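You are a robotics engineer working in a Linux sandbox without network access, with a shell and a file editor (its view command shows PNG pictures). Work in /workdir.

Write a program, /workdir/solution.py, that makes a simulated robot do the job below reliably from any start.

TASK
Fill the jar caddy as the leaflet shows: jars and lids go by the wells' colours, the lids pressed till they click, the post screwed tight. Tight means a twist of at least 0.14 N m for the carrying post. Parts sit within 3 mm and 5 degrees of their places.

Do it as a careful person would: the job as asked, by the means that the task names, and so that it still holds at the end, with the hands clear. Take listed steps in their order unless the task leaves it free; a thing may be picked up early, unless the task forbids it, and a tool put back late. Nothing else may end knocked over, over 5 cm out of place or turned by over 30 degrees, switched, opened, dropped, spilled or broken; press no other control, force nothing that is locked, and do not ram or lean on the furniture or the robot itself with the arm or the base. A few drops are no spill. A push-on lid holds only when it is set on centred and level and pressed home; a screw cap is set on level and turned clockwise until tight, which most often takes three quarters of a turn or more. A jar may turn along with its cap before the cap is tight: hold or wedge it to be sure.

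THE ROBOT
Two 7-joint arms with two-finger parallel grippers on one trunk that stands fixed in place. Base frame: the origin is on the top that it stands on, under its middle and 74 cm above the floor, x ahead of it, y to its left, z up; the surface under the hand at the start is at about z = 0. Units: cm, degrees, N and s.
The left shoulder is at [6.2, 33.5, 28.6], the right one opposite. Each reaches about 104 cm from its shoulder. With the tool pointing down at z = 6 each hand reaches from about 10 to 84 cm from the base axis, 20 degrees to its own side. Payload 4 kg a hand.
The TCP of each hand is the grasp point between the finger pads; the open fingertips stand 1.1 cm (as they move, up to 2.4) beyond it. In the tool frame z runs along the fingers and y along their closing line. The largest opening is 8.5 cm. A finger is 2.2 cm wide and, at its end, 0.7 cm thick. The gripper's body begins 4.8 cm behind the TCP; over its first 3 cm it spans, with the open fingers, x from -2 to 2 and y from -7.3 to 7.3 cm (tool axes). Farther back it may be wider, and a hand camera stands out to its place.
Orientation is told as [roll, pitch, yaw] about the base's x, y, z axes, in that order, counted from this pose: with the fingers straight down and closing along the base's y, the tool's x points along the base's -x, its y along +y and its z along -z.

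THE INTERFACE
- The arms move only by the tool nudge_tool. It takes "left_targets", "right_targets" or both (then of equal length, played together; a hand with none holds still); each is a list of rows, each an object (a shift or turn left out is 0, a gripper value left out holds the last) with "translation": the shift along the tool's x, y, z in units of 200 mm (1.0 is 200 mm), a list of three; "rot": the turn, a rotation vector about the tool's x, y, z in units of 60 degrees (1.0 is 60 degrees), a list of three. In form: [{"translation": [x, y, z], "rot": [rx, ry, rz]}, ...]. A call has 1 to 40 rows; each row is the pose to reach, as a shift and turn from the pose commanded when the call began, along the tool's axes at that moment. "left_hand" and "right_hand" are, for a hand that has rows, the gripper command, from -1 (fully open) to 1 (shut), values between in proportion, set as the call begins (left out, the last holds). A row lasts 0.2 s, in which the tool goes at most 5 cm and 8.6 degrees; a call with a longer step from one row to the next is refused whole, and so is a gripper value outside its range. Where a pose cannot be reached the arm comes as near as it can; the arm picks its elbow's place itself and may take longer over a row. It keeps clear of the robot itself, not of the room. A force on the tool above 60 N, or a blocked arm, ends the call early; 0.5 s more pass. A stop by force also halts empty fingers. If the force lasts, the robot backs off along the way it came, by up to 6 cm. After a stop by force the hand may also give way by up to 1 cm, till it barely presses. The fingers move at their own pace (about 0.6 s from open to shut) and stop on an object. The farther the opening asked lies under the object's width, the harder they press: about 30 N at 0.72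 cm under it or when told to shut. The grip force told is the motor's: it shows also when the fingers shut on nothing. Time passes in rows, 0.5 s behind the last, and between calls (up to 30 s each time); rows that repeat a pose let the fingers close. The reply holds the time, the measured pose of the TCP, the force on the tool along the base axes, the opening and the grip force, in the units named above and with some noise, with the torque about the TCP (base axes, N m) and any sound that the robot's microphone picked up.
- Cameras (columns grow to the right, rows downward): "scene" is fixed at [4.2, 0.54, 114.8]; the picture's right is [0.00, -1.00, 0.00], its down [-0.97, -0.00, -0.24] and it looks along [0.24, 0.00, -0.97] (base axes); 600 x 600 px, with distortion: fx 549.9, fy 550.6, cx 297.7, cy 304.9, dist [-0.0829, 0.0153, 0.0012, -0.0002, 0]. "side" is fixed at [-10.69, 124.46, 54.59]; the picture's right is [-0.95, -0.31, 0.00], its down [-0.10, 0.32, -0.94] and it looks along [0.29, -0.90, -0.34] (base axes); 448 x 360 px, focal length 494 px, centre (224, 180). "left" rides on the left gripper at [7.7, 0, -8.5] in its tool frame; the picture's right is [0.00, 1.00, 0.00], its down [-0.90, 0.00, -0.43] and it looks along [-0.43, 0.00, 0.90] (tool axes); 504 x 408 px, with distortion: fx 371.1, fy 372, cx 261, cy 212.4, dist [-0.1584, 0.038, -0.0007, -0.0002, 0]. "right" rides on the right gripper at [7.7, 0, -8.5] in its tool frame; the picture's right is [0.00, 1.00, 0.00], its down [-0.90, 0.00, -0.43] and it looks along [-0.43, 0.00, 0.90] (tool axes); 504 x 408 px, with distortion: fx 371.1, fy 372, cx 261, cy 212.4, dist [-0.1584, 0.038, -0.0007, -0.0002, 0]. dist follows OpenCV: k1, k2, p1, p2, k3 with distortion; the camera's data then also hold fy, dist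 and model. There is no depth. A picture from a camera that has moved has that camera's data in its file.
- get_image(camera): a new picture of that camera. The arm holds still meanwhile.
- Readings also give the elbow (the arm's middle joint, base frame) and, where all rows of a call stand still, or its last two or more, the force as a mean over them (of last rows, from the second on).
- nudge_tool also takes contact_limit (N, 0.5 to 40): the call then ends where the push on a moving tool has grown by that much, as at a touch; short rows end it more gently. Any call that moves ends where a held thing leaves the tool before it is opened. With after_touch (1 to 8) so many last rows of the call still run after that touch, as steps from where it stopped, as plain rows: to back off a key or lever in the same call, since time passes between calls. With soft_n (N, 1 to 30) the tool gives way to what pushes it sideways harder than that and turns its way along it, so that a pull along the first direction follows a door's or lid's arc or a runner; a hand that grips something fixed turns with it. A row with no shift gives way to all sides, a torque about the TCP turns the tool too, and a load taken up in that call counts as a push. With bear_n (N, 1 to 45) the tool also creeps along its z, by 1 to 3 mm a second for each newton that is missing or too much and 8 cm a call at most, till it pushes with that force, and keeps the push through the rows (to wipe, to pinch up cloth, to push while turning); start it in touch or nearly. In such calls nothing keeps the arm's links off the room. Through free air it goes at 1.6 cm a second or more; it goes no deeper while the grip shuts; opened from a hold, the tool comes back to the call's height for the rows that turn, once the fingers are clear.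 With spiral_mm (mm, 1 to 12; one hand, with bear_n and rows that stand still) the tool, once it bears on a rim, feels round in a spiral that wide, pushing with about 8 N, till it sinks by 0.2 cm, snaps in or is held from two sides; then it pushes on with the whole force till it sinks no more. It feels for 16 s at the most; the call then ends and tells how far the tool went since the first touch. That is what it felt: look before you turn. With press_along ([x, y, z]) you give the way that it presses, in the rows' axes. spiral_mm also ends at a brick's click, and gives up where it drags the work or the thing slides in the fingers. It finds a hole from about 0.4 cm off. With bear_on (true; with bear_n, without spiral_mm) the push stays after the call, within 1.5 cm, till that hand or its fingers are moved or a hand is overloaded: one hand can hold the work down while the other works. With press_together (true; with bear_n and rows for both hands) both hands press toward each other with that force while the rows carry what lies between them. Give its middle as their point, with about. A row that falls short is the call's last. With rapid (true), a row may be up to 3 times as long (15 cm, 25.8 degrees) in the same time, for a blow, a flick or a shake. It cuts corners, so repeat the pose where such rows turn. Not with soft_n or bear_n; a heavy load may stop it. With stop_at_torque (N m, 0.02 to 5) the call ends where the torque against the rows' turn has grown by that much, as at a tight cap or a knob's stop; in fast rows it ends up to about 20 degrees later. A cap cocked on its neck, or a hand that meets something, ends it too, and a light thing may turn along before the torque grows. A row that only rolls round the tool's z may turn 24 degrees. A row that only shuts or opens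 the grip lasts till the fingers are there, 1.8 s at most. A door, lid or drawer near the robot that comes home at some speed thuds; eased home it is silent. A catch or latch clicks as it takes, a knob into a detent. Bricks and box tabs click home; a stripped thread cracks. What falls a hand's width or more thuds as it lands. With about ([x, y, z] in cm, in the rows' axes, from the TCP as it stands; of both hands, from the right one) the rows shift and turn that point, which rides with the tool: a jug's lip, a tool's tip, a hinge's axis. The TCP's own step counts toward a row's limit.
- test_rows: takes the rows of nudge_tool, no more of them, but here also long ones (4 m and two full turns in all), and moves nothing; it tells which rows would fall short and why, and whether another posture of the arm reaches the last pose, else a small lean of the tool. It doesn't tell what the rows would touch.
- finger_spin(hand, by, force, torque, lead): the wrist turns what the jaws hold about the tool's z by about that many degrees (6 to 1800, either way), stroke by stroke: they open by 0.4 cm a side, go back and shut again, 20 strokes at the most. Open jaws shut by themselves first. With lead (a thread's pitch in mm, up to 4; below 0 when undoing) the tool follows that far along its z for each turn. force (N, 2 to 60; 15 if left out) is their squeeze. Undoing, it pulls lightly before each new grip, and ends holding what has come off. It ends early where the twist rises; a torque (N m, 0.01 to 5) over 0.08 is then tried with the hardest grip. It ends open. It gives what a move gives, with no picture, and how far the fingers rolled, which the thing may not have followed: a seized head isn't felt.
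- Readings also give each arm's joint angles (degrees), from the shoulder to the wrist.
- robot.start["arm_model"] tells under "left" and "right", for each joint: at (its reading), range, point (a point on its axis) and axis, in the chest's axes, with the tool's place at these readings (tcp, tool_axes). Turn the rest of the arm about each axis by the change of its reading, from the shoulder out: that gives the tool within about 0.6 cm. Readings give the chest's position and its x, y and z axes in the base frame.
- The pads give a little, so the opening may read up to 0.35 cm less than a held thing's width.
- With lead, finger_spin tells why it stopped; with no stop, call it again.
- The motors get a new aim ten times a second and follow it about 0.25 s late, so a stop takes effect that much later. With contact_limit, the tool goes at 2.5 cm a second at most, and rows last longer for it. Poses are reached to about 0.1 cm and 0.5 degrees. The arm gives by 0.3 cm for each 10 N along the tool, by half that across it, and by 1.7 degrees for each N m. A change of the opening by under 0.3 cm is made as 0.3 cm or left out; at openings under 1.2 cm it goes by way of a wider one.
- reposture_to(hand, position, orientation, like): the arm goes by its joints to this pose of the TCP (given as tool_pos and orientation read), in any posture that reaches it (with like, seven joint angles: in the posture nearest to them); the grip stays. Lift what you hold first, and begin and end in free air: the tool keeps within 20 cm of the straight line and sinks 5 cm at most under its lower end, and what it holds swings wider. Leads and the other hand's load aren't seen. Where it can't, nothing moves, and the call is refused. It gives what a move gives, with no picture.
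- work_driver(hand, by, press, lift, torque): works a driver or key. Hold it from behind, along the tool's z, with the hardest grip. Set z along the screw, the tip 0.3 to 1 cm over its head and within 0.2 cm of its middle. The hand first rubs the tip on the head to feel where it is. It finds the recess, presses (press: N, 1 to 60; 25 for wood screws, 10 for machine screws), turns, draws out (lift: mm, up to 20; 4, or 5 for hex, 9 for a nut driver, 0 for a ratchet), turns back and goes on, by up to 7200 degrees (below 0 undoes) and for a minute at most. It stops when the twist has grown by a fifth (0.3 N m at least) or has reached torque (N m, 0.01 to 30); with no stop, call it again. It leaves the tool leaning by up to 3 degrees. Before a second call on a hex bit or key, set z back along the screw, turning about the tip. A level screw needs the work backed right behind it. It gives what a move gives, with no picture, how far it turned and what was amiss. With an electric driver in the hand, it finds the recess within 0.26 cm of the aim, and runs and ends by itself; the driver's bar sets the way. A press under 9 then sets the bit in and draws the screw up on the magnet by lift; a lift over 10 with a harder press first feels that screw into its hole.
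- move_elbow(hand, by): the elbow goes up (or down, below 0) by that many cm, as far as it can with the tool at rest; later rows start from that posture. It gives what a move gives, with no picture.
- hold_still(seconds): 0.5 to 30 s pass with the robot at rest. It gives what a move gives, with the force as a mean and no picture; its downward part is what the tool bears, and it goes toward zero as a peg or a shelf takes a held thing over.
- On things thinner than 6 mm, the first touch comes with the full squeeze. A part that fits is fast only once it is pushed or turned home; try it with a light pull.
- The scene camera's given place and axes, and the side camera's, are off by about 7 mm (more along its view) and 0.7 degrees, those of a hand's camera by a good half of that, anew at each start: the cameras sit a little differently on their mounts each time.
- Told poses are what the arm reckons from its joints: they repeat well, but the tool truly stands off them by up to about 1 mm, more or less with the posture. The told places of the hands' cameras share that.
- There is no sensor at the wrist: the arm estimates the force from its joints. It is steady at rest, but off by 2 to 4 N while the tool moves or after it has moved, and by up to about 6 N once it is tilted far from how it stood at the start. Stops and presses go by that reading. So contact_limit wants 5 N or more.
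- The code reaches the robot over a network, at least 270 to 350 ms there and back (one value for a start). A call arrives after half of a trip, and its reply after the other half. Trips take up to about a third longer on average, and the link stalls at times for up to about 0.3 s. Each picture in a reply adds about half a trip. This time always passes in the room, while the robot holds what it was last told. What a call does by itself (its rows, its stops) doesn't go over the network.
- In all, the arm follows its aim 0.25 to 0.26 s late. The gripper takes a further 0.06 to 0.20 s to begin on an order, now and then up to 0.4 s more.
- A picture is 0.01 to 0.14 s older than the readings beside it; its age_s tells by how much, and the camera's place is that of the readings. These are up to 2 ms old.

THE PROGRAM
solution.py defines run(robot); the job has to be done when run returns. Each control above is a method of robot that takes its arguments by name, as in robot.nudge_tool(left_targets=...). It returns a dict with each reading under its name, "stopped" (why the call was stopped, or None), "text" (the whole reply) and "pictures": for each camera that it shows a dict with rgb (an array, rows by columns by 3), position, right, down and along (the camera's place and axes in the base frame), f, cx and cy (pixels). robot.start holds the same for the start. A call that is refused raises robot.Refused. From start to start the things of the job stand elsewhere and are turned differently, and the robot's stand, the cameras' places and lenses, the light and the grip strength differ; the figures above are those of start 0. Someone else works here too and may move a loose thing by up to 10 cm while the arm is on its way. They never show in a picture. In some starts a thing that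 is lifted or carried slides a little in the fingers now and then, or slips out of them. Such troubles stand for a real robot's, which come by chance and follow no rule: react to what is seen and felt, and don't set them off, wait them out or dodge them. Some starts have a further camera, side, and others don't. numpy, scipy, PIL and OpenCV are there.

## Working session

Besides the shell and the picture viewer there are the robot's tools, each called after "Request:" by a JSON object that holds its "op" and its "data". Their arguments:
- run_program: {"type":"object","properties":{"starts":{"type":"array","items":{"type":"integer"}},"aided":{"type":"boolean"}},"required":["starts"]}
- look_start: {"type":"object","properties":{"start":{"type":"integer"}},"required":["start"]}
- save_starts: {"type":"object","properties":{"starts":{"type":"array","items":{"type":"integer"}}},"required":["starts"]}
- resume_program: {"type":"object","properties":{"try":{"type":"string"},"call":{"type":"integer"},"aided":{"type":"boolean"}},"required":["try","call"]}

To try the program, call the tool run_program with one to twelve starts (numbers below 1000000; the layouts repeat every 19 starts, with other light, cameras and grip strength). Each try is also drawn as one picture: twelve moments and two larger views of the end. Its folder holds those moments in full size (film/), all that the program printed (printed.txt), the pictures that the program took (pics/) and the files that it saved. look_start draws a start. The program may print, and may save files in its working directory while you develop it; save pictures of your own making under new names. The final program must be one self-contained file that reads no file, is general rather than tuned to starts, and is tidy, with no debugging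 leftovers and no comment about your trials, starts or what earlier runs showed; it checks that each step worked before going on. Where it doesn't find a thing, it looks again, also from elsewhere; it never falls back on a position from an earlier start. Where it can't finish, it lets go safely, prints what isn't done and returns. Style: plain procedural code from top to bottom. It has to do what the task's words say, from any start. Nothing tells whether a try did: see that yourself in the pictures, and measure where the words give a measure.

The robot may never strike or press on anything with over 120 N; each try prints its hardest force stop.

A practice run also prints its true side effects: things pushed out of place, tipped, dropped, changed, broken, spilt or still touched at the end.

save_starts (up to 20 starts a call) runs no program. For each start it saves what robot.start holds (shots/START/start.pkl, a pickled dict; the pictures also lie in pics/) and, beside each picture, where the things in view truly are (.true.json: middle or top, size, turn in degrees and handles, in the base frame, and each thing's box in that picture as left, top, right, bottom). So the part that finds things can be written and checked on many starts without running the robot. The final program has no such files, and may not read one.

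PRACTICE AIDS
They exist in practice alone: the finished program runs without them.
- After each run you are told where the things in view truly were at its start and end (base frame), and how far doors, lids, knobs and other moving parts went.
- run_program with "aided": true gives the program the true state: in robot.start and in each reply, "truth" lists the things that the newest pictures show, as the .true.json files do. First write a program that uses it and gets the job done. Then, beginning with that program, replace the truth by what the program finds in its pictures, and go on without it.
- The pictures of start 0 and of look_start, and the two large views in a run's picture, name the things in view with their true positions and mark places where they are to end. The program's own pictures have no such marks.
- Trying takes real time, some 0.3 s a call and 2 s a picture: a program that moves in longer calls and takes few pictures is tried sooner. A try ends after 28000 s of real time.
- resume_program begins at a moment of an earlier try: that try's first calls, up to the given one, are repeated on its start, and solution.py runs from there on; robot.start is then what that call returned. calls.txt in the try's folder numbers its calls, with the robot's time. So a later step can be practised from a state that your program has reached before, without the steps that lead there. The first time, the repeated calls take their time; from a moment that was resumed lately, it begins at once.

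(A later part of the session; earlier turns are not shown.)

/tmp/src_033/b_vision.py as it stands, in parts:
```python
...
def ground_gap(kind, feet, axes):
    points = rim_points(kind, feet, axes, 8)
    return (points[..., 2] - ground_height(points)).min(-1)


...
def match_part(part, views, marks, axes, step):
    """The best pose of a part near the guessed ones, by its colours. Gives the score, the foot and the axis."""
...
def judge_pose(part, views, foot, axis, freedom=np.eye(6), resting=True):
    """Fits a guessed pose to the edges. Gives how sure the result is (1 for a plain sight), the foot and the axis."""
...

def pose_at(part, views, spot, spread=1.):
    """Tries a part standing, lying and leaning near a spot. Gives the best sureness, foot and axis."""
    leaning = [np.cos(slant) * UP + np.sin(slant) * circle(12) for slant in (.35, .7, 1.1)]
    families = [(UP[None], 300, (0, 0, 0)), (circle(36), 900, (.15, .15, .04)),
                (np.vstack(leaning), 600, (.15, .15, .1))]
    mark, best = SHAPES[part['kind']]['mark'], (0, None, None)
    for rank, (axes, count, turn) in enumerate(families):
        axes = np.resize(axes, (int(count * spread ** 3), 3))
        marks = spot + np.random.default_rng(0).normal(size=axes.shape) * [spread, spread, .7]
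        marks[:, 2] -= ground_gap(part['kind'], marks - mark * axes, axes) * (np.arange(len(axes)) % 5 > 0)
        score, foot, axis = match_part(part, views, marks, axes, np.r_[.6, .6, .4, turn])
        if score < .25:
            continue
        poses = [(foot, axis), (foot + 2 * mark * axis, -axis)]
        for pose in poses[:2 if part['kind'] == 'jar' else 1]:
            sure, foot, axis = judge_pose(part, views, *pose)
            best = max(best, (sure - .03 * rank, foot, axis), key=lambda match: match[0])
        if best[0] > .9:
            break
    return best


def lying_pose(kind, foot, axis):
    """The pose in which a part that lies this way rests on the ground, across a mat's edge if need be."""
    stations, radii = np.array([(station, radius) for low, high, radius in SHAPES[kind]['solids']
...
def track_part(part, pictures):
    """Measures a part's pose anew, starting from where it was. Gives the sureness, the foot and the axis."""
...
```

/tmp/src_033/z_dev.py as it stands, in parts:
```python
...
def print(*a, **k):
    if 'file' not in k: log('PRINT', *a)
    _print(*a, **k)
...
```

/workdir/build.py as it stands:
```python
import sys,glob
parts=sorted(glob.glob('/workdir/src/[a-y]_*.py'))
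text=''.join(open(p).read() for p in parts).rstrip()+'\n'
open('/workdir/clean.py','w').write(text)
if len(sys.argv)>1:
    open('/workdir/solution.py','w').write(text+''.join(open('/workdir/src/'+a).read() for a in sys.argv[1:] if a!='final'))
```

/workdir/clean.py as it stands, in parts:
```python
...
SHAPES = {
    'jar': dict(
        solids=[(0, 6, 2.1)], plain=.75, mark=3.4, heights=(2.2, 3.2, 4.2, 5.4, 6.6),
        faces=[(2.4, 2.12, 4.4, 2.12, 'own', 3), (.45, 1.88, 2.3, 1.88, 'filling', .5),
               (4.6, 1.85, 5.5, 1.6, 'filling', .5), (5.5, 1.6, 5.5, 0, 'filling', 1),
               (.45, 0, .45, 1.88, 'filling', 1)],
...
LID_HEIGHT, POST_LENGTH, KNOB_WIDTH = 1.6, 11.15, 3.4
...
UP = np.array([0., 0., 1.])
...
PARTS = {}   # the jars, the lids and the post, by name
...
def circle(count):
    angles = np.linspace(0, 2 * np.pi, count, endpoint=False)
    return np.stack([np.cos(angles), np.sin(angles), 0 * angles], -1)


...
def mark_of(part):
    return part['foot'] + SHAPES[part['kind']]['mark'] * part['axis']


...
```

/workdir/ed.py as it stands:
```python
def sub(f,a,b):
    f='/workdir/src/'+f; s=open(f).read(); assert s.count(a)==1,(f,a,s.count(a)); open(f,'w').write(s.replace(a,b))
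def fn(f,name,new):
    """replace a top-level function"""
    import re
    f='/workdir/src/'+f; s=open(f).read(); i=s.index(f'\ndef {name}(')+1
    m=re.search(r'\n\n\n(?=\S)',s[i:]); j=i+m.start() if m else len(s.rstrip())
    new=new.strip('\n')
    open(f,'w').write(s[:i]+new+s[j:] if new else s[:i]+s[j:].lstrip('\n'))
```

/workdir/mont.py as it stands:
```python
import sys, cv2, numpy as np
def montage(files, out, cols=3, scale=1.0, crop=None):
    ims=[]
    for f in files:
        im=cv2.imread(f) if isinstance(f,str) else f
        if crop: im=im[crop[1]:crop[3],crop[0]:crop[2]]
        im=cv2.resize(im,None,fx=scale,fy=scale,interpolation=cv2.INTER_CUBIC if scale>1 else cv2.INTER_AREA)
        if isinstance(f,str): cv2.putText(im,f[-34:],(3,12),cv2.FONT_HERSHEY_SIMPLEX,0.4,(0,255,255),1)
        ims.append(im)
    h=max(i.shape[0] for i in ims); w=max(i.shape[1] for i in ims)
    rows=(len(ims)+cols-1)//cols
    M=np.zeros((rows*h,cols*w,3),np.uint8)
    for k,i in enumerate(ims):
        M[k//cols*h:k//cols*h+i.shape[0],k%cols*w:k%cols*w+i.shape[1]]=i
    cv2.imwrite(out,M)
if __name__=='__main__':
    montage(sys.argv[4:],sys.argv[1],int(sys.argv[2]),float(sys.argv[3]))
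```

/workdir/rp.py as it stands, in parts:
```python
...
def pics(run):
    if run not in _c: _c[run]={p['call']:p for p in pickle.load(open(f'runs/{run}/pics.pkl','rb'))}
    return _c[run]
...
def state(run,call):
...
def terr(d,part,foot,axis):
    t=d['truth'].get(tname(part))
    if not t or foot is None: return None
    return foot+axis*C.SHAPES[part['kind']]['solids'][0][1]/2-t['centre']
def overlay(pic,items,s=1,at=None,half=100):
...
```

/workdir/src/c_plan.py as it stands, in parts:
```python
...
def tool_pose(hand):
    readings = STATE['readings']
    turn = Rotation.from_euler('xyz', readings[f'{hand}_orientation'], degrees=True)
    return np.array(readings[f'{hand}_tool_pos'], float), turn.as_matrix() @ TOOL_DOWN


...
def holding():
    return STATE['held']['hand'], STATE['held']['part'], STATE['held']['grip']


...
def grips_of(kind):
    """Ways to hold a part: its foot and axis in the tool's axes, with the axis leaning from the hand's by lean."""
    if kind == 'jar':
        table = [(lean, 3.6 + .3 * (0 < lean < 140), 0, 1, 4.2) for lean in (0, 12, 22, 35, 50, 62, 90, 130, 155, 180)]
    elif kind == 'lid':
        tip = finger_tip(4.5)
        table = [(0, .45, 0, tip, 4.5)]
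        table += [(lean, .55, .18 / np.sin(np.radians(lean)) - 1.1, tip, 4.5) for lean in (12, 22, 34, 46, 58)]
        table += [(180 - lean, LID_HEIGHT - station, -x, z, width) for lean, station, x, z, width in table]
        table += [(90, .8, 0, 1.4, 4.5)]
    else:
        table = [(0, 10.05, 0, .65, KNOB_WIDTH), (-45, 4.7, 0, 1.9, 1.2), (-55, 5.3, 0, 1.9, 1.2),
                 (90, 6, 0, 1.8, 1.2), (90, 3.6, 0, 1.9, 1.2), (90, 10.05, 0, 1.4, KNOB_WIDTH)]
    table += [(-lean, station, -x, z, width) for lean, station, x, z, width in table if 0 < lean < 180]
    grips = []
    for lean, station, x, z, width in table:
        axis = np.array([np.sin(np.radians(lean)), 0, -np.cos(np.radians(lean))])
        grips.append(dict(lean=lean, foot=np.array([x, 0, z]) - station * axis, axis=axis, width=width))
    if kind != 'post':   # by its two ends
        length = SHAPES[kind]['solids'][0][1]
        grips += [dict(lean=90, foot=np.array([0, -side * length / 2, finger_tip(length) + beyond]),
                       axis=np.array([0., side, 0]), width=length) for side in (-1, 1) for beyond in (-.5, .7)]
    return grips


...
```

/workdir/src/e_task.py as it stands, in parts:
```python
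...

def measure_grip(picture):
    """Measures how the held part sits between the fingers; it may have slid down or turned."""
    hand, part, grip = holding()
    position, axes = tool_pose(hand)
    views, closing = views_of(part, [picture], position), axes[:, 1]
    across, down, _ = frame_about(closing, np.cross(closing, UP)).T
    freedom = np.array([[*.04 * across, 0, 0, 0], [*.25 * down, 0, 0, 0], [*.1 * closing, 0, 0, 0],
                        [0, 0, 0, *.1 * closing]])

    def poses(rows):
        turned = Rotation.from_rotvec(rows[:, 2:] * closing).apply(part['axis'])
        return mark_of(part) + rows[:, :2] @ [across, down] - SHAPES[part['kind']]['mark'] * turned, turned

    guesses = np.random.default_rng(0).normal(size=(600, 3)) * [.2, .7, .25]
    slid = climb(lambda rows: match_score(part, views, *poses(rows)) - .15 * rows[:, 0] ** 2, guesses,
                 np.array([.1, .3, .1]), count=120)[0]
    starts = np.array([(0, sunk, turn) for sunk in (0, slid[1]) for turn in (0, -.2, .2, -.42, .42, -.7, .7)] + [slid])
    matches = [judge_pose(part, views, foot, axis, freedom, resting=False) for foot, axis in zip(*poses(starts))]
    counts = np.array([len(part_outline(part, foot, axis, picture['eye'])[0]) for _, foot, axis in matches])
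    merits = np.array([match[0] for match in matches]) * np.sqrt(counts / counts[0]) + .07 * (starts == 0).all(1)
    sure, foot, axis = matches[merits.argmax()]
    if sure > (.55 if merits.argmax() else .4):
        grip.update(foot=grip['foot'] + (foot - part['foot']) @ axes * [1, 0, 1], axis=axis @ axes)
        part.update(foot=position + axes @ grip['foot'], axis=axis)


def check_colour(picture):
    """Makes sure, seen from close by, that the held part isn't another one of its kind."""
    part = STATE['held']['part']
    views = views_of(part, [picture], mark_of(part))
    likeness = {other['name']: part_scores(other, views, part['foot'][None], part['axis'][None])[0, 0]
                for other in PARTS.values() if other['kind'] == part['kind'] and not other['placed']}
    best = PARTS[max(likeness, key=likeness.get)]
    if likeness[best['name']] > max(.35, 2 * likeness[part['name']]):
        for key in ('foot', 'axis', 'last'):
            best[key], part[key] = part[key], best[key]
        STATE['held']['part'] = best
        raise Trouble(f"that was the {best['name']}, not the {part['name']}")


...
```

```bash
cd /workdir; cat q5.py; echo ------; cat q4.py; echo -----; ls runs | tail -40; grep -n -i "post\|PRINT" runs/042_start22/log.txt | head -80
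```

```text
from rp import *
import os
R=C.Rotation
for run in ['042_start22','034_start69','041_start22','041_start23','041_start24','041_start25','041_start29','041_start26']:
    n=0
    for c,d in pics(run).items():
        h=d['held']
        if not h or h['part']['kind']!='post' or h['grip']['lean'] not in (-45,-55): continue
        n+=1
        if n>(3 if run[:3]=='042' else 1): break
        p,d=state(run,c); hand,part,grip=C.holding(); pos,axes=C.tool_pose(hand)
        g=[g for g in C.grips_of('post') if g['lean']==grip['lean']][0]
        part.update(foot=pos+axes@g['foot'],axis=axes@g['axis'])
        views=C.views_of(part,[p],pos); closing=axes[:,1]; st=5.3
        across,down,_=C.frame_about(closing,np.cross(closing,C.UP)).T
        fr=np.array([[*.1*axes[:,0],0,0,0],[*.1*axes[:,2],0,0,0],[*.1*closing,0,0,0]])
        out=[]
        for ang in range(-16,17,4):
            ax=R.from_rotvec(np.radians(ang)*closing).apply(part['axis']); f=part['foot']+st*(part['axis']-ax)
            s,f2,a2=C.judge_pose(part,views,f,ax,fr,resting=False); sh=(f2-f)@axes
            out.append(f'{s:.2f}({sh[0]:+.1f},{sh[2]:+.1f})')
        print(run[2:].replace('start',''),c,*out)
------
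import glob,re,sys
for f in sorted(x for a in sys.argv[1:] for x in glob.glob(f'runs/{a}/log.txt')):
    L=open(f).read().split('\n')
    for i,l in enumerate(L):
        m=re.search(r'PLAN post (\w+) (-?\d+) to (\[.*?\]) \[0\. 0\. 1\.\]',l)
        if m:
            j=i+1
            while j<len(L) and 'PLAN' not in L[j]: j+=1
            seg=L[i+1:j]
            feel=[re.sub(r' +',' ',s.split('feel')[1])[:32] for s in seg if 'feel' in s]; held=[re.sub(r' +',' ',s.split('held z')[1])[6:30] for s in seg if 'held z' in s]
            nxt=[s for s in L[j+1:j+4] if 'track' in s]
            if feel and held and nxt: print(f[5:-8].replace('start',''),m[1][0],m[2],held[-1],feel[-1],'->',re.sub(r' +',' ',nxt[0].split('track post')[-1])[:26])
-----
025_start62
025_start63
025_start64
025_start65
025_start71108
025_start91234
026_start20417
027_start20417
028_start20417
029_start20417
030_start20417
031_start20417
032_start65
033_start66
033_start68
033_start69
033_start70
033_start71
033_start72
033_start73
033_start74
033_start75
033_start76
034_start69
035_start69
036_start69
037_start69
038_start69
039_start69
040_start20417
041_start22
041_start23
041_start24
041_start25
041_start26
041_start29
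042_start22
043_start22
044_start22
045_start22
13:38 1088.8 !! reposture_to reposture_to was refused: it found no way there; nothing moved None
42:123 1261.5 PLAN post right -55 to [ 37.   -20.94   0.8 ] [0. 0. 1.] from [ 37.54 -40.12   1.9 ] [0.77 0.64 0.07] room 1.4/3.4 5.4
43:127 1286.9   track post 0.78 [-0.08  0.03  0.  ] 
51:144 1325.5 PLAN post right 0 final from [ 37.01 -20.94   0.8 ] [0. 0. 1.] room 8.1/5.6 4.1
52:147 1330.7   track post 0.55 [-7.48  8.86  0.28] 
53:147 1330.7 PLAN post right -55 to [19.   -4.44  0.  ] [0. 0. 1.] from [ 29.52 -12.07   1.08] [ 0.42 -0.89  0.16] room 0.6/3.4 1.3
54:150 1343.3   track post 0.58 [0.24 0.25 0.  ] 
56:156 1353.0 !! reposture_to reposture_to was refused: it found no way there; nothing moved None
59:171 1374.2 PLAN post right 0 final from [19.04 -4.47  0.  ] [0. 0. 1.] room 6.2/5.6 4.1
60:174 1379.7   track post 0.62 [-2.17 -5.08  0.42] 
61:174 1379.7 PLAN post right 0 final from [16.87 -9.54  0.42] [0.32 0.59 0.74] room 2.9/5.6 4.1
62:177 1385.8   track post 0.73 [-1.8  -3.59  0.68] 
63:177 1385.8 PLAN post right 90 to [ 19.   -10.03   1.11] [0.   1.   0.06] from [ 15.07 -13.14   1.1 ] [0.47 0.88 0.07] room 2.5/5.6 2.4
64:180 1394.0   track post 0.45 [-0.37 -0.16  0.  ] 
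65:180 1394.0   LOST post [19.78 -4.34  1.8 ]
67:187 1412.6   find [('post', array([ -5.7 , -20.35,   0.92]))]
68:187 1412.6 PLAN post right 0 final from [ -5.7  -20.35   0.92] [0.64 0.32 0.7 ] room 2.4/5.6 4.1
69:190 1423.5   track post 0.71 [ 1.6  -5.44  1.  ] 
70:190 1423.5 PLAN post right 0 final from [ -4.11 -25.79   1.92] [0.66 0.5  0.56] room 3.1/5.6 4.1
71:193 1427.5   track post 0.31 [ 0.17 -0.04  0.  ] 
72:193 1427.5   LOST post [  2.5  -20.81   7.54]
73:228 1512.0   find [('post', array([31.7 ,  3.6 ,  8.48]))]
74:228 1512.0 PLAN post right -45 to [20.5   4.58  0.  ] [0. 0. 1.] from [31.7   3.6   8.48] [ 0.78 -0.39  0.48] room 2.2/3.4 2.1
75:231 1546.6   track post 0.42 [1.3  8.07 0.28] 
76:231 1546.6   LOST post [39.53 -0.33 13.3 ]
77:290 1707.0   find [('post', array([38.22, 11.94,  3.1 ]))]
78:290 1707.0 PLAN post left 0 final from [38.22 11.94  3.1 ] [0. 0. 1.] room 3.6/5.6 4.1
79:294 1747.7   track post 0.60 [ 0.84  6.11 -0.77] 
80:294 1747.7 PLAN post left 0 final from [39.06 18.05  2.33] [-0.04 -0.67  0.74] room 0.8/5.6 4.1
81:297 1756.4   track post 0.44 [ 3.8  -0.57  0.07] 
82:297 1756.4   LOST post [38.64 11.35  9.74]
84:308 1791.9   find [('post', array([36.96, -3.57,  3.84]))]
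85:308 1791.9 PLAN post left 0 final from [36.96 -3.57  3.84] [-0.   -0.01  1.  ] room 4.3/5.6 4.1
86:311 1819.7   track post 0.85 [ 1.13 -0.82  4.11] 
87:311 1819.7 PLAN post left 0 final from [38.09 -4.39  7.95] [0. 0. 1.] room 8.4/5.6 4.1
88:314 1823.8   track post 0.60 [-0.06  0.02  0.  ] 
89:319 1834.4 PRINT the fingers didn't get hold of the post
90:319 1834.4 PLAN post left 0 final from [38.03 -4.37  7.95] [0. 0. 1.] room 8.4/5.6 4.1
91:322 1837.8   track post 0.77 [-0.09 -0.11  0.  ] 
92:327 1847.5 PRINT the fingers didn't get hold of the post
93:327 1847.5 PLAN post left 0 final from [37.94 -4.47  7.95] [0. 0. 1.] room 8.4/5.6 4.1
94:330 1850.9   track post 0.80 [-5.32  1.88  0.3 ] 
95:330 1850.9 PLAN post left -45 to [20.5   4.56  0.  ] [0. 0. 1.] from [32.63 -2.59  8.25] [ 0.42 -0.21  0.88] room 3.6/3.4 1.4
96:333 1864.8   track post 0.46 [-6.13  2.03 -5.08] 
97:333 1864.8 PLAN post left 90 to [16.55 -0.89  1.15] [0.71 0.71 0.06] from [26.5  -0.56  3.17] [ 0.94 -0.3   0.19] room -0.1/4.3 2.4
98:336 1881.1   track post 0.73 [10.53 -1.95 -0.81] 
99:336 1881.1 PLAN post left 0 final from [37.03 -2.51  2.36] [ 0.03 -0.01  1.  ] room 2.8/5.6 4.1
100:341 1889.8   track post 0.73 [-1.86 -3.66  0.74] 
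101:341 1889.8 PLAN post left 0 final from [35.17 -6.17  3.1 ] [0. 0. 1.] room 3.6/5.6 4.1
102:344 1893.7   track post 0.81 [ 1.45 -2.34  4.85] 
103:344 1893.7 PLAN post left 0 final from [36.62 -8.51  7.95] [0. 0. 1.] room 8.4/5.6 4.1
104:347 1897.9   track post 0.64 [-0.    0.09  0.  ] 
105:352 1907.9 PRINT the fingers didn't get hold of the post
106:352 1907.9 PLAN post left 0 final from [36.62 -8.42  7.95] [0. 0. 1.] room 8.4/5.6 4.1
107:355 1911.3   track post 0.67 [0.1  0.08 0.  ] 
108:360 1921.3 PRINT the fingers didn't get hold of the post
109:360 1921.3 PLAN post left 0 final from [36.72 -8.34  7.95] [0. 0. 1.] room 8.4/5.6 4.1
110:363 1924.7   track post 0.73 [0.02 0.09 0.  ] 
111:368 1934.2 PRINT the fingers didn't get hold of the post
112:368 1934.2 PLAN post left 0 final from [36.74 -8.25  7.95] [0. 0. 1.] room 8.4/5.6 4.1
113:371 1937.7   track post 0.61 [0.01 0.04 0.  ] 
114:376 1947.7 PRINT the fingers didn't get hold of the post
115:376 1947.7 PLAN post left 0 final from [36.74 -8.21  7.95] [0. 0. 1.] room 8.4/5.6 4.1
116:379 1951.1   track post 0.63 [-0.03 -0.03  0.  ] 
117:384 1961.3 PRINT the fingers didn't get hold of the post
118:384 1961.3 PLAN post left 0 final from [36.71 -8.24  7.95] [0. 0. 1.] room 8.4/5.6 4.1
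119:387 1964.7   track post 0.63 [-0.14 -0.02  0.  ] 
120:392 1975.0 PRINT the fingers didn't get hold of the post
121:392 1975.0 PLAN post left 0 final from [36.57 -8.26  7.95] [0. 0. 1.] room 8.4/5.6 4.1
122:395 1978.4   track post 0.57 [-0.   -0.04  0.  ] 
123:400 1988.5 PRINT the fingers didn't get hold of the post
124:400 1988.5 PLAN post left 0 final from [36.57 -8.3   7.95] [0. 0. 1.] room 8.4/5.6 4.1
125:403 1992.0   track post 0.60 [ 0.01 -0.1   0.  ] 
126:408 2002.2 PRINT the fingers didn't get hold of the post
127:408 2002.2 PLAN post left 0 final from [36.58 -8.4   7.95] [0. 0. 1.] room 8.4/5.6 4.1
128:411 2005.6   track post 0.73 [0.   0.08 0.  ] 
129:416 2015.2 PRINT the fingers didn't get hold of the post
130:416 2015.2 PLAN post left 0 final from [36.58 -8.32  7.95] [0. 0. 1.] room 8.4/5.6 4.1
131:419 2018.6   track post 0.50 [-0.15 -0.01  0.  ] 
132:424 2028.6 PRINT the fingers didn't get hold of the post
```

```bash
cd /workdir; cp -r src /tmp/src_046 ; python - <<'E'
from ed import *
sub('c_plan.py',"""    \"\"\"Ways to hold a part: its foot and axis in the tool's axes, with the axis leaning from the hand's by lean.\"\"\"
""","""    \"\"\"Ways to hold a part: its foot and axis in the tool's axes, with the axis leaning from the hand's by lean,
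    and the station at which the pads pinch it.\"\"\"
""")
sub('c_plan.py',"""        grips.append(dict(lean=lean, foot=np.array([x, 0, z]) - station * axis, axis=axis, width=width))
""","""        grips.append(dict(lean=lean, foot=np.array([x, 0, z]) - station * axis, axis=axis, width=width,
                          station=station))
""")
sub('c_plan.py',"""                       axis=np.array([0., side, 0]), width=length) for side in (-1, 1) for beyond in (-.5, .7)]
""","""                       axis=np.array([0., side, 0]), width=length, station=length / 2)
                  for side in (-1, 1) for beyond in (-.5, .7)]
""")
sub('e_task.py',"""    freedom = np.array([[*.04 * across, 0, 0, 0], [*.25 * down, 0, 0, 0], [*.1 * closing, 0, 0, 0],
                        [0, 0, 0, *.1 * closing]])

    def poses(rows):
        turned = Rotation.from_rotvec(rows[:, 2:] * closing).apply(part['axis'])
        return mark_of(part) + rows[:, :2] @ [across, down] - SHAPES[part['kind']]['mark'] * turned, turned
""","""    pinched = part['foot'] + grip['station'] * part['axis']
    freedom = np.array([[*.04 * across, 0, 0, 0], [*.25 * down, 0, 0, 0], [*.1 * closing, 0, 0, 0],
                        [*np.cross(.025 * closing, mark_of(part) - pinched), *.1 * closing]])

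    def poses(rows):
        turned = Rotation.from_rotvec(rows[:, 2:] * closing).apply(part['axis'])
        return pinched + rows[:, :2] @ [across, down] - grip['station'] * turned, turned
""")
E
python build.py
cat > q6.py <<'E'
from rp import *
import importlib.util
# compare old and new measure_grip on logged pictures
old=open('/tmp/src_046/e_task.py').read(); i=old.index('def measure_grip'); j=old.index('def check_colour')
exec(old[i:j].replace('def measure_grip','def measure_old'),C.__dict__)
kinds=sys.argv[1].split(',')
for run in sys.argv[2:]:
    for c,d in pics(run).items():
        h=d['held']
        if not h or h['part']['kind'] not in kinds or h['hand']!=d['hand']: continue
        out=[]
        for f in (C.measure_old,C.measure_grip):
            p,d=state(run,c); hand,part,grip=C.holding(); pos,axes=C.tool_pose(hand)
            gs=[g for g in C.grips_of(part['kind']) if g['lean']==grip['lean'] and g['width']==grip['width']]
            g=min(gs,key=lambda g:np.linalg.norm(g['foot']-grip['foot'])+np.linalg.norm(g['axis']-grip['axis'])); grip['station']=g['station']
            b=dict(grip); f(p)
            e=terr(d,part,part['foot'],part['axis'])
            ang=np.degrees(np.cross(g['axis'],grip['axis'])[1])
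            out.append(f"{(grip['foot']-g['foot'])[[0,2]]} {ang:+.1f} err {None if e is None else np.round(e,2)}")
        print(run[2:].replace('start',''),c,part['name'],grip['lean'],' | '.join(out),flush=True)
E
python q6.py post 042_start22 034_start69 041_start22 041_start23 041_start24 041_start25 041_start29 041_start26 2>&1 | head -70
```

```text
2_22 134 post -55 [-5.83  3.88] -37.4 err None | [-1.63  1.43] -22.7 err None
2_22 137 post -55 [ 0.12 -0.31] +2.1 err None | [-5.9   3.88] -37.9 err None
2_22 140 post -55 [ 0.2  -0.47] +3.0 err None | [ 0.91 -2.54] +26.8 err None
2_22 167 post -55 [0.08 0.06] -0.0 err None | [ 0.79 -0.86] +12.6 err None
4_69 405 post 90 [-0.    0.15] +0.2 err None | [-0.    0.15] +0.1 err None
4_69 419 post -55 [0.12 0.18] -0.4 err None | [0.14 0.15] -0.4 err None
4_69 433 post 0 [-0.09 -0.1 ] -0.4 err None | [-0.09 -0.1 ] -0.4 err None
1_22 867 post -55 [0.04 0.06] -0.2 err None | [0.03 0.07] -0.5 err None
1_22 883 post 0 [ 0.04 -0.17] +0.2 err None | [ 0.04 -0.17] +0.2 err None
1_23 562 post -90 [0.04 0.09] +0.2 err None | [0.04 0.1 ] +0.2 err None
1_23 576 post -55 [ 0.01 -0.06] +0.3 err None | [-0.   -0.01] +0.1 err None
1_23 590 post 0 [-0.02 -0.11] -0.0 err None | [-0.02 -0.11] -0.0 err None
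1_24 465 post 90 [0.04 0.48] +1.5 err None | [0.17 2.09] +10.7 err None
1_24 524 post -55 [-0.    0.09] -0.4 err None | [-0.01  0.08] -0.8 err None
1_24 540 post 0 [ 0.   -0.09] -0.0 err None | [ 0.   -0.09] -0.1 err None
1_25 567 post -90 [-0.01  0.12] -0.2 err None | [-0.14  0.33] +4.6 err None
1_25 610 post -55 [0.07 0.15] -0.5 err None | [0.08 0.11] -0.4 err None
1_25 624 post 0 [-0.13 -0.14] -0.6 err None | [-0.13 -0.14] -0.6 err None
1_29 478 post 90 [-0.    0.16] +0.6 err None | [-0.    0.16] +0.6 err None
1_29 492 post -55 [0. 0.] +0.0 err None | [0. 0.] +0.0 err None
1_29 524 post 90 [-0.02  0.17] -0.2 err None | [-0.02  0.16] -0.3 err None
1_29 538 post -55 [0. 0.] +0.0 err None | [0. 0.] +0.0 err None
1_29 552 post 0 [-0.01 -0.12] -0.1 err None | [-0.01 -0.12] -0.1 err None
1_26 893 post -55 [0.05 0.02] +0.0 err None | [0.04 0.1 ] -0.7 err None
1_26 910 post 0 [0.02 0.08] +0.2 err None | [0.02 0.08] +0.2 err None
1_26 917 post 0 [0.03 0.12] +0.2 err None | [0.03 0.12] +0.2 err None
1_26 944 post -90 [-0.51 -2.19] +12.7 err None | [-0.26  1.6 ] -11.7 err None
1_26 947 post -90 [-0.07 -0.27] +0.5 err None | [-0.07 -0.27] +0.5 err None
1_26 950 post -90 [-0.06 -0.41] +1.2 err None | [-0.06 -0.41] +1.2 err None
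1_26 976 post -55 [-0.01  0.05] -0.3 err None | [-0.01  0.04] -0.5 err None
1_26 990 post 0 [ 0.07 -0.06] +0.4 err None | [ 0.07 -0.06] +0.4 err None
1_26 997 post 0 [-0.22 -0.06] -1.3 err None | [-0.22 -0.06] -1.3 err None
1_26 1004 post 0 [-0.47 -0.1 ] -2.7 err None | [-0.47 -0.1 ] -2.7 err None
1_26 1011 post 0 [-0.66  0.01] -3.8 err None | [-0.66  0.01] -3.8 err None
1_26 1025 post 0 [ 0.08 -0.05] +0.4 err None | [ 0.08 -0.05] +0.4 err None
1_26 1032 post 0 [-0.14 -0.11] -0.9 err None | [-0.14 -0.11] -0.9 err None
1_26 1039 post 0 [-0.45 -0.14] -2.7 err None | [-0.45 -0.14] -2.7 err None
1_26 1046 post 0 [-0.86 -0.15] -5.0 err None | [-0.86 -0.15] -5.0 err None
1_26 1060 post 0 [0.1  0.02] +0.5 err None | [0.1  0.02] +0.5 err None
1_26 1067 post 0 [-0.1  -0.03] -0.6 err None | [-0.1  -0.03] -0.6 err None
1_26 1074 post 0 [-0.49 -0.09] -2.9 err None | [-0.49 -0.09] -2.9 err None
1_26 1081 post 0 [-1.   -0.05] -5.6 err None | [-1.   -0.05] -5.6 err None
1_26 1095 post 0 [ 0.05 -0.03] +0.3 err None | [ 0.05 -0.03] +0.3 err None
1_26 1102 post 0 [-0.18 -0.09] -0.9 err None | [-0.18 -0.09] -0.9 err None
1_26 1109 post 0 [-0.34 -0.05] -1.9 err None | [-0.34 -0.05] -1.9 err None
1_26 1116 post 0 [-0.82  0.01] -4.5 err None | [-0.82  0.01] -4.5 err None
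1_26 1130 post 0 [ 0.05 -0.01] +0.3 err None | [ 0.05 -0.01] +0.3 err None
1_26 1138 post 0 [ 0.12 -0.16] +0.7 err None | [ 0.12 -0.16] +0.7 err None
1_26 1146 post 0 [-0.18 -0.35] -1.0 err None | [-0.18 -0.35] -1.0 err None
1_26 1154 post 0 [-0.36 -0.45] -2.0 err None | [-0.36 -0.45] -2.0 err None
1_26 1168 post 0 [ 0.02 -0.11] +0.1 err None | [ 0.02 -0.11] +0.1 err None
1_26 1176 post 0 [-0.46 -0.24] -2.6 err None | [ 0.03 -0.25] +0.2 err None
1_26 1184 post 0 [-0.77 -0.32] -4.3 err None | [-0.77 -0.32] -4.3 err None
1_26 1192 post 0 [-1.11 -0.45] -6.2 err None | [-1.11 -0.45] -6.2 err None
1_26 1206 post 0 [ 0.11 -0.04] +0.6 err None | [ 0.11 -0.04] +0.6 err None
1_26 1214 post 0 [-0.23 -0.14] -1.4 err None | [-0.23 -0.13] -1.4 err None
1_26 1222 post 0 [-0.53 -0.25] -3.1 err None | [-0.52 -0.25] -3.0 err None
1_26 1230 post 0 [-0.64 -0.36] -3.8 err None | [-0.64 -0.36] -3.8 err None
1_26 1244 post 0 [ 0.01 -0.05] +0.1 err None | [ 0.01 -0.05] +0.1 err None
1_26 1252 post 0 [-0.39 -0.18] -2.1 err None | [-0.39 -0.18] -2.1 err None
1_26 1260 post 0 [-0.65 -0.28] -3.6 err None | [-0.65 -0.28] -3.6 err None
1_26 1268 post 0 [-1.21 -0.36] -6.8 err None | [-1.21 -0.35] -6.7 err None
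1_26 1282 post 0 [ 0.01 -0.08] +0.1 err None | [ 0.01 -0.08] +0.1 err None
1_26 1290 post 0 [-0.19 -0.05] -1.1 err None | [-0.19 -0.04] -1.1 err None
1_26 1298 post 0 [-0.54 -0.27] -3.1 err None | [-0.54 -0.27] -3.1 err None
1_26 1306 post 0 [-0.55 -0.35] -3.2 err None | [-0.55 -0.35] -3.2 err None
1_26 1320 post 0 [ 0.05 -0.13] +0.3 err None | [ 0.05 -0.13] +0.3 err None
1_26 1328 post 0 [ 0.06 -0.24] +0.3 err None | [ 0.06 -0.24] +0.3 err None
1_26 1336 post 0 [-0.09 -0.3 ] -0.5 err None | [-0.09 -0.3 ] -0.5 err None
1_26 1344 post 0 [-0.14 -0.46] -0.8 err None | [-0.14 -0.46] -0.8 err None
```

```bash
cd /workdir; cat > q7.py <<'E'
from rp import *
R=C.Rotation
ims=[]
for run,c in [('042_start22',134),('042_start22',137),('042_start22',140),('042_start22',167),('034_start69',419),('041_start24',465)]:
    p,d=state(run,c); hand,part,grip=C.holding(); pos,axes=C.tool_pose(hand)
    gs=[g for g in C.grips_of('post') if g['lean']==grip['lean'] and g['width']==grip['width']]
    g=min(gs,key=lambda g:np.linalg.norm(g['foot']-grip['foot']))
    f,a=pos+axes@g['foot'],axes@g['axis']
    ax=R.from_rotvec(np.radians(13)*axes[:,1]).apply(a); f2=f+g['station']*(a-ax)
    ims.append(overlay(p,[(part,f,a),(part,f2,ax)]))
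cv2.imwrite('v/a.png',np.vstack([np.hstack(ims[:3]),np.hstack(ims[3:])]))
E
python q7.py; sed -n 42,60p runs/042_start22/log.txt
```

```text
123 1261.5 PLAN post right -55 to [ 37.   -20.94   0.8 ] [0. 0. 1.] from [ 37.54 -40.12   1.9 ] [0.77 0.64 0.07] room 1.4/3.4 5.4
127 1286.9   track post 0.78 [-0.08  0.03  0.  ] 
131 1294.7   carry from [ 42.33 -36.12   3.94]
134 1305.8   held z 10.7 [-5.83  0.    3.88] 40.7 w 1.2 
134 1305.8   carry from [ 37.15 -22.52  10.69]
137 1311.2   held z 12.5 [ 5.95  0.   -4.19] 42.8 w 1.2 
137 1311.2   carry from [ 40.57 -21.48  12.51]
140 1315.8   held z 10.6 [ 0.07  0.   -0.15] 0.9 w 1.2 
142 1321.9   feel 0.19 True [1.0, -1.3, 3.3]
144 1325.5 PLAN post right 0 final from [ 37.01 -20.94   0.8 ] [0. 0. 1.] room 8.1/5.6 4.1
147 1330.7   track post 0.55 [-7.48  8.86  0.28] 
147 1330.7 PLAN post right -55 to [19.   -4.44  0.  ] [0. 0. 1.] from [ 29.52 -12.07   1.08] [ 0.42 -0.89  0.16] room 0.6/3.4 1.3
150 1343.3   track post 0.58 [0.24 0.25 0.  ] 
154 1351.3   carry from [ 32.02 -17.51   3.73]
156 1353.0 !! reposture_to reposture_to was refused: it found no way there; nothing moved None
167 1364.7   held z 16.7 [0.08 0.   0.06] 0.0 w 1.2 
169 1370.6   feel 0.59 True [0.3, 0.1, 3.3]
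171 1374.2 PLAN post right 0 final from [19.04 -4.47  0.  ] [0. 0. 1.] room 6.2/5.6 4.1
174 1379.7   track post 0.62 [-2.17 -5.08  0.42] 
```

View /workdir/v/a.png

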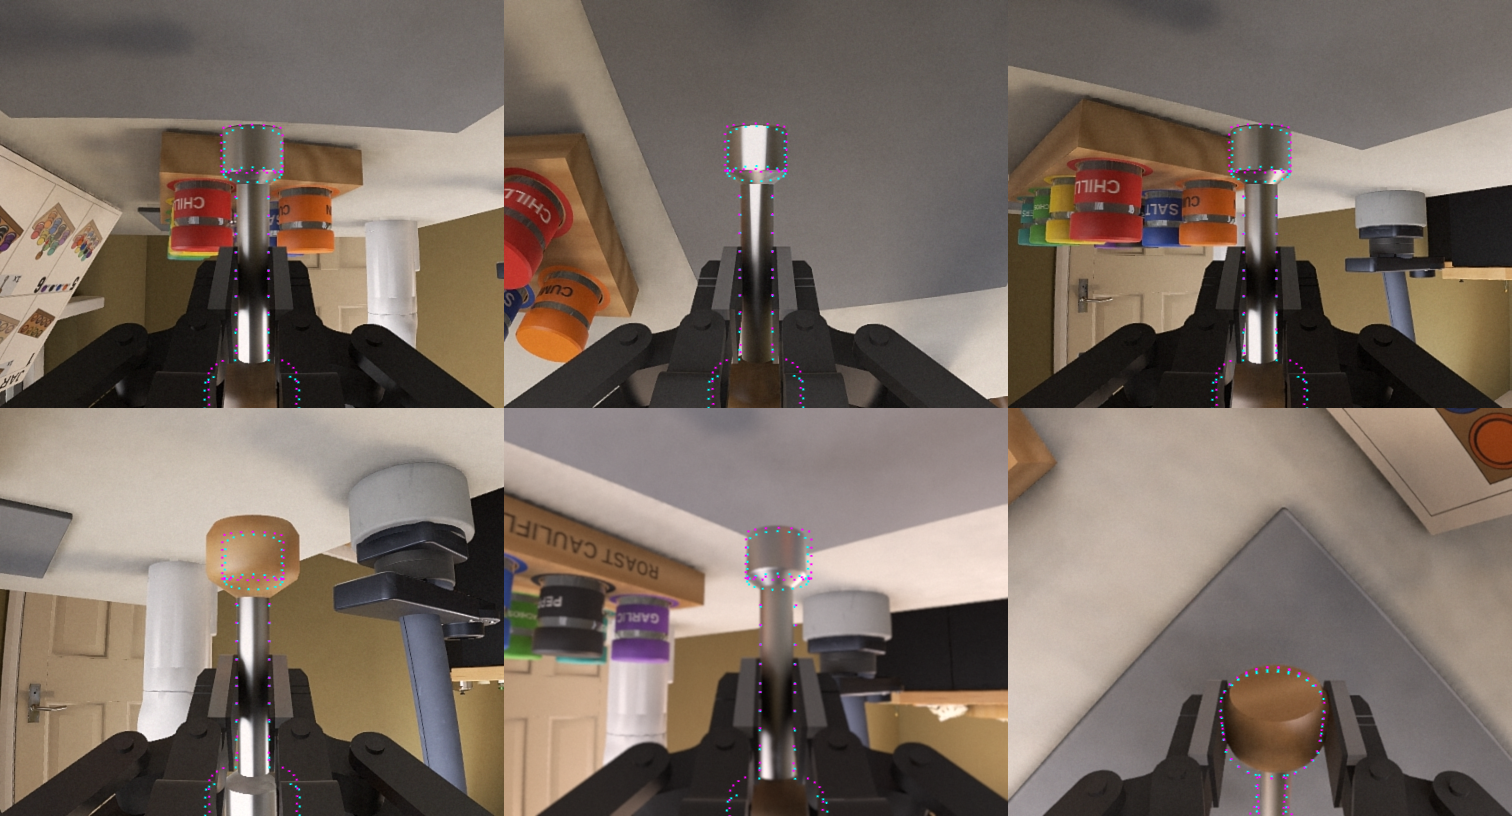

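```bash
cd /workdir; cat > q8.py <<'E'
from rp import *
old=open('/tmp/src_046/e_task.py').read(); i=old.index('def measure_grip'); j=old.index('def check_colour')
exec(old[i:j].replace('def measure_grip','def measure_old'),C.__dict__)
for run in sys.argv[1:]:
    for c,d in pics(run).items():
        h=d['held']
        if not h or h['part']['kind']!='post' or h['hand']!=d['hand'] or h['grip']['lean']==0: continue
        out=[]
        for f in (C.measure_old,C.measure_grip):
            p,d=state(run,c); hand,part,grip=C.holding(); pos,axes=C.tool_pose(hand)
            gs=[g for g in C.grips_of(part['kind']) if g['lean']==grip['lean'] and g['width']==grip['width']]
            g=min(gs,key=lambda g:np.linalg.norm(g['foot']-grip['foot'])+np.linalg.norm(g['axis']-grip['axis'])); grip.update(g)
            part.update(foot=pos+axes@g['foot'],axis=axes@g['axis'])
            f(p)
            ang=np.degrees(np.cross(g['axis'],grip['axis'])[1])
            out.append(f"{(grip['foot']+g['station']*grip['axis']-g['foot']-g['station']*g['axis'])[[0,2]]} {ang:+.1f}")
        print(run[2:].replace('start',''),c,part['name'],grip['lean'],g['station'],' | '.join(out),flush=True)
E
python q8.py 042_start22 034_start69 041_start22 041_start23 041_start24 041_start25 041_start29 041_start26 2>&1 | head -40; grep -n "post" runs/041_start29/log.txt | head -20; cat runs/04[345]_start22/printed.txt | head -30
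```

```text
2_22 134 post -55 5.3 [-2.8   1.78] -37.4 | [-0.07 -0.04] -22.7
2_22 137 post -55 5.3 [ 0.05 -0.17] +1.5 | [-0.05  0.09] +13.0
2_22 140 post -55 5.3 [-0.01 -0.13] +1.2 | [-0.01  0.01] +12.0
2_22 167 post -55 5.3 [0.08 0.06] -0.0 | [0.23 0.16] +12.6
4_69 405 post 90 3.6 [-0.    0.14] +0.2 | [-0.    0.14] +0.1
4_69 419 post -55 5.3 [0.15 0.15] -0.4 | [0.16 0.12] -0.4
1_22 867 post -55 5.3 [0.05 0.04] -0.2 | [0.06 0.03] -0.5
1_23 562 post -90 6 [0.04 0.12] +0.2 | [0.04 0.12] +0.2
1_23 576 post -55 5.3 [-0.   -0.03] +0.3 | [-0.   -0.01] +0.1
1_24 465 post 90 10.05 [0.03 0.21] +1.5 | [-0.01  0.22] +10.7
1_24 524 post -55 5.3 [0.02 0.06] -0.4 | [0.04 0.02] -0.8
1_25 567 post -90 3.6 [-0.01  0.11] -0.2 | [-0.13  0.62] +4.6
1_25 610 post -55 5.3 [0.09 0.12] -0.5 | [0.1  0.08] -0.4
1_29 478 post 90 10.05 [-0.    0.05] +0.6 | [-0.    0.05] +0.6
1_29 492 post -55 5.3 [0. 0.] +0.0 | [0. 0.] +0.0
1_29 524 post 90 3.6 [-0.02  0.18] -0.2 | [-0.02  0.18] -0.3
1_29 538 post -55 5.3 [0. 0.] +0.0 | [0. 0.] +0.0
1_26 893 post -55 5.3 [0.05 0.03] +0.0 | [0.08 0.05] -0.7
1_26 944 post -90 10.05 [-0.26  0.05] +12.7 | [-0.05 -0.46] -11.7
1_26 947 post -90 10.05 [ 0.04 -0.26] +1.0 | [ 0.04 -0.26] +1.0
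1_26 950 post -90 10.05 [-0.01 -0.24] +0.8 | [-0.01 -0.24] +0.8
1_26 976 post -55 5.3 [0.01 0.03] -0.3 | [0.01 0.01] -0.5
88:260 709.5 !! reposture_to reposture_to was refused: it found no way there; nothing moved None
159:467 1158.1 PLAN post right 90 to [ 28.41 -16.61   1.95] [1.   0.   0.06] from [ 38.82 -35.91   1.9 ] [0.62 0.78 0.07] room 1.7/5.6 2.5
160:471 1178.9   track post 0.72 [0.07 0.01 0.  ] 
164:482 1204.3 PLAN post right -55 to [ 31.   -16.61   0.8 ] [0. 0. 1.] from [ 28.44 -16.57   1.95] [1.   0.   0.06] room 1.4/3.4 3.4
165:485 1217.2   track post 0.84 [-0.15  0.    0.  ] 
169:496 1247.7 PLAN post right 0 final from [ 31.  -16.7   0.8] [0. 0. 1.] room 12.6/5.6 4.1
170:499 1253.4   track post 1.16 [-0.08  0.03  0.  ] 
172:505 1265.4 DROP post [ 29.85 -13.54  13.73] [0.32 0.1  0.94]
174:507 1269.8   LOST post [ 33.05 -12.53  23.17]
175:507 1269.8 !! nudge_tool the post slipped out None
176:507 1269.8 PRINT the post slipped out
178:514 1296.3   find [('post', array([29.35, -7.07,  1.1 ]))]
179:514 1296.3 PLAN post right 90 to [ 25.41 -16.62   1.95] [1.   0.   0.06] from [29.35 -7.07  1.1 ] [0.76 0.65 0.07] room 1.0/3.4 1.1
180:517 1310.1   track post 0.61 [-0.1   0.17  0.  ] 
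184:528 1335.1 PLAN post right -55 to [ 31.   -16.62   0.8 ] [0. 0. 1.] from [ 25.48 -16.57   1.95] [1.   0.   0.06] room 1.4/3.4 3.4
185:531 1349.8   track post 0.76 [-0.08  0.13  0.  ] 
189:542 1380.4 PLAN post right 0 final from [ 31.   -16.56   0.8 ] [0. 0. 1.] room 12.5/5.6 4.1
190:545 1386.2   track post 1.24 [-0.12  0.07  0.  ] 
Traceback (most recent call last):
  File "solution.py", line 1798, in run
    show('down')
    ~~~~^^^^^^^^
  File "solution.py", line 1797, in show
    print(tag, tool_pose(hand)[0], opening_of(hand), r['right_contact_force'], r['right_ft_torque'], STATE['heard'])
                                                     ~^^^^^^^^^^^^^^^^^^^^^^^
KeyError: 'right_contact_force'
down [ 37.89 -22.03   7.21] 1.2 [-0.3, -1.5, 2.9] [-0.25, -0.24, -0.11] 
open [ 37.9  -22.04   7.21] 2.88 [0.0, -1.7, 2.6] [-0.26, -0.24, -0.09] 
back [ 38.61 -23.07   7.97] 2.88 [-0.9, -0.9, 3.0] [-0.29, -0.21, -0.34] 
away [ 44.5  -31.38  14.41] 2.88 [0.8, -0.6, 1.7] [-0.03, -0.16, -0.09] 
0 1.8 0 1.2 
1 1.8 0 1.2 
2 1.8 0.3 1.2 
3 1.8 0.6 1.2 
4 1.8 0.6 1.2 
5 2.9 -0.5 1.2 
6 2.9 0 1.16 
7 2.9 0.3 1.16 
8 2.9 0.6 1.16 
```

```bash
cd /workdir; python - <<'E'
from ed import *
fn('b_vision.py','pose_at','''
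def pose_at(part, views, spot, spread=1.):
    """Tries a part standing, lying and leaning near a spot. Gives the best sureness, foot and axis."""
    kind, mark = part['kind'], SHAPES[part['kind']]['mark']
    standing = [UP, -UP] if kind == 'post' else [UP]
    leaning = [np.cos(slant) * UP + np.sin(slant) * circle(12) for slant in (.35, .7, 1.1)]
    families = [(standing, 300 * len(standing), (0, 0, 0)), (circle(36), 900, (.15, .15, .04)),
                (np.vstack(leaning), 600, (.15, .15, .1))]
    best = (0, None, None)
    for rank, (axes, count, turn) in enumerate(families):
        axes = np.resize(axes, (int(count * spread ** 3), 3))
        marks = spot + np.random.default_rng(0).normal(size=axes.shape) * [spread, spread, .7]
        marks[:, 2] -= ground_gap(kind, marks - mark * axes, axes) * (np.arange(len(axes)) % 5 > 0)
        score, foot, axis = match_part(part, views, marks, axes, np.r_[.6, .6, .4, turn])
        if score < .25:
            continue
        other_way_round = foot + (POST_LENGTH if kind == 'post' else 2 * mark) * axis, -axis
        for pose in [(foot, axis), other_way_round][:1 if kind == 'lid' else 2]:
            sure, foot, axis = judge_pose(part, views, *pose)
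            best = max(best, (sure - .03 * rank, foot, axis), key=lambda match: match[0])
        if best[0] > .9:
            break
    return best
''')
sub('c_plan.py',"""(90, 10.05, 0, 1.4, KNOB_WIDTH)]""","""(90, 10.05, 0, 1.4, KNOB_WIDTH), (135, 4.7, 0, 1.9, 1.2)]""")
E
python build.py
cat > q9.py <<'E'
from rp import *
run='042_start22'
ims=[]
for c in [147,150,174,177,180,190]:
    p,d=state(run,c); part=C.PARTS['post']; t=time.time()
    s,f,a=C.track_part(part,[p]); print(c,round(s,2),f,a,'was',part['foot'],part['axis'],round(time.time()-t,1))
    ims.append(overlay(p,[(part,part['foot'],part['axis'])]+([(part,f,a)] if f is not None else [])))
cv2.imwrite('v/a.png',np.vstack([np.hstack(ims[:3]),np.hstack(ims[3:])]))
E
python q9.py
```

```text
147 0.68 [ 34.89 -22.3    5.74] [-0.43  0.89 -0.15] was [ 37.01 -20.94   0.8 ] [0. 0. 1.] 0.5
150 0.99 [ 34.74 -21.16   1.93] [-0.54  0.84 -0.02] was [ 29.52 -12.07   1.08] [ 0.42 -0.89  0.16] 0.3
174 1.14 [19.44 -4.94 11.2 ] [ 0.  0. -1.] was [19.04 -4.47  0.  ] [0. 0. 1.] 0.3
177 1.19 [19.51 -4.84 11.2 ] [ 0.  0. -1.] was [16.87 -9.54  0.42] [0.32 0.59 0.74] 0.3
180 1.08 [19.43 -4.95 11.2 ] [ 0.  0. -1.] was [ 15.07 -13.14   1.1 ] [0.47 0.88 0.07] 0.3
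190 0.71 [ -4.11 -25.79   1.92] [0.66 0.5  0.56] was [ -5.7  -20.35   0.92] [0.64 0.32 0.7 ] 0.4
```

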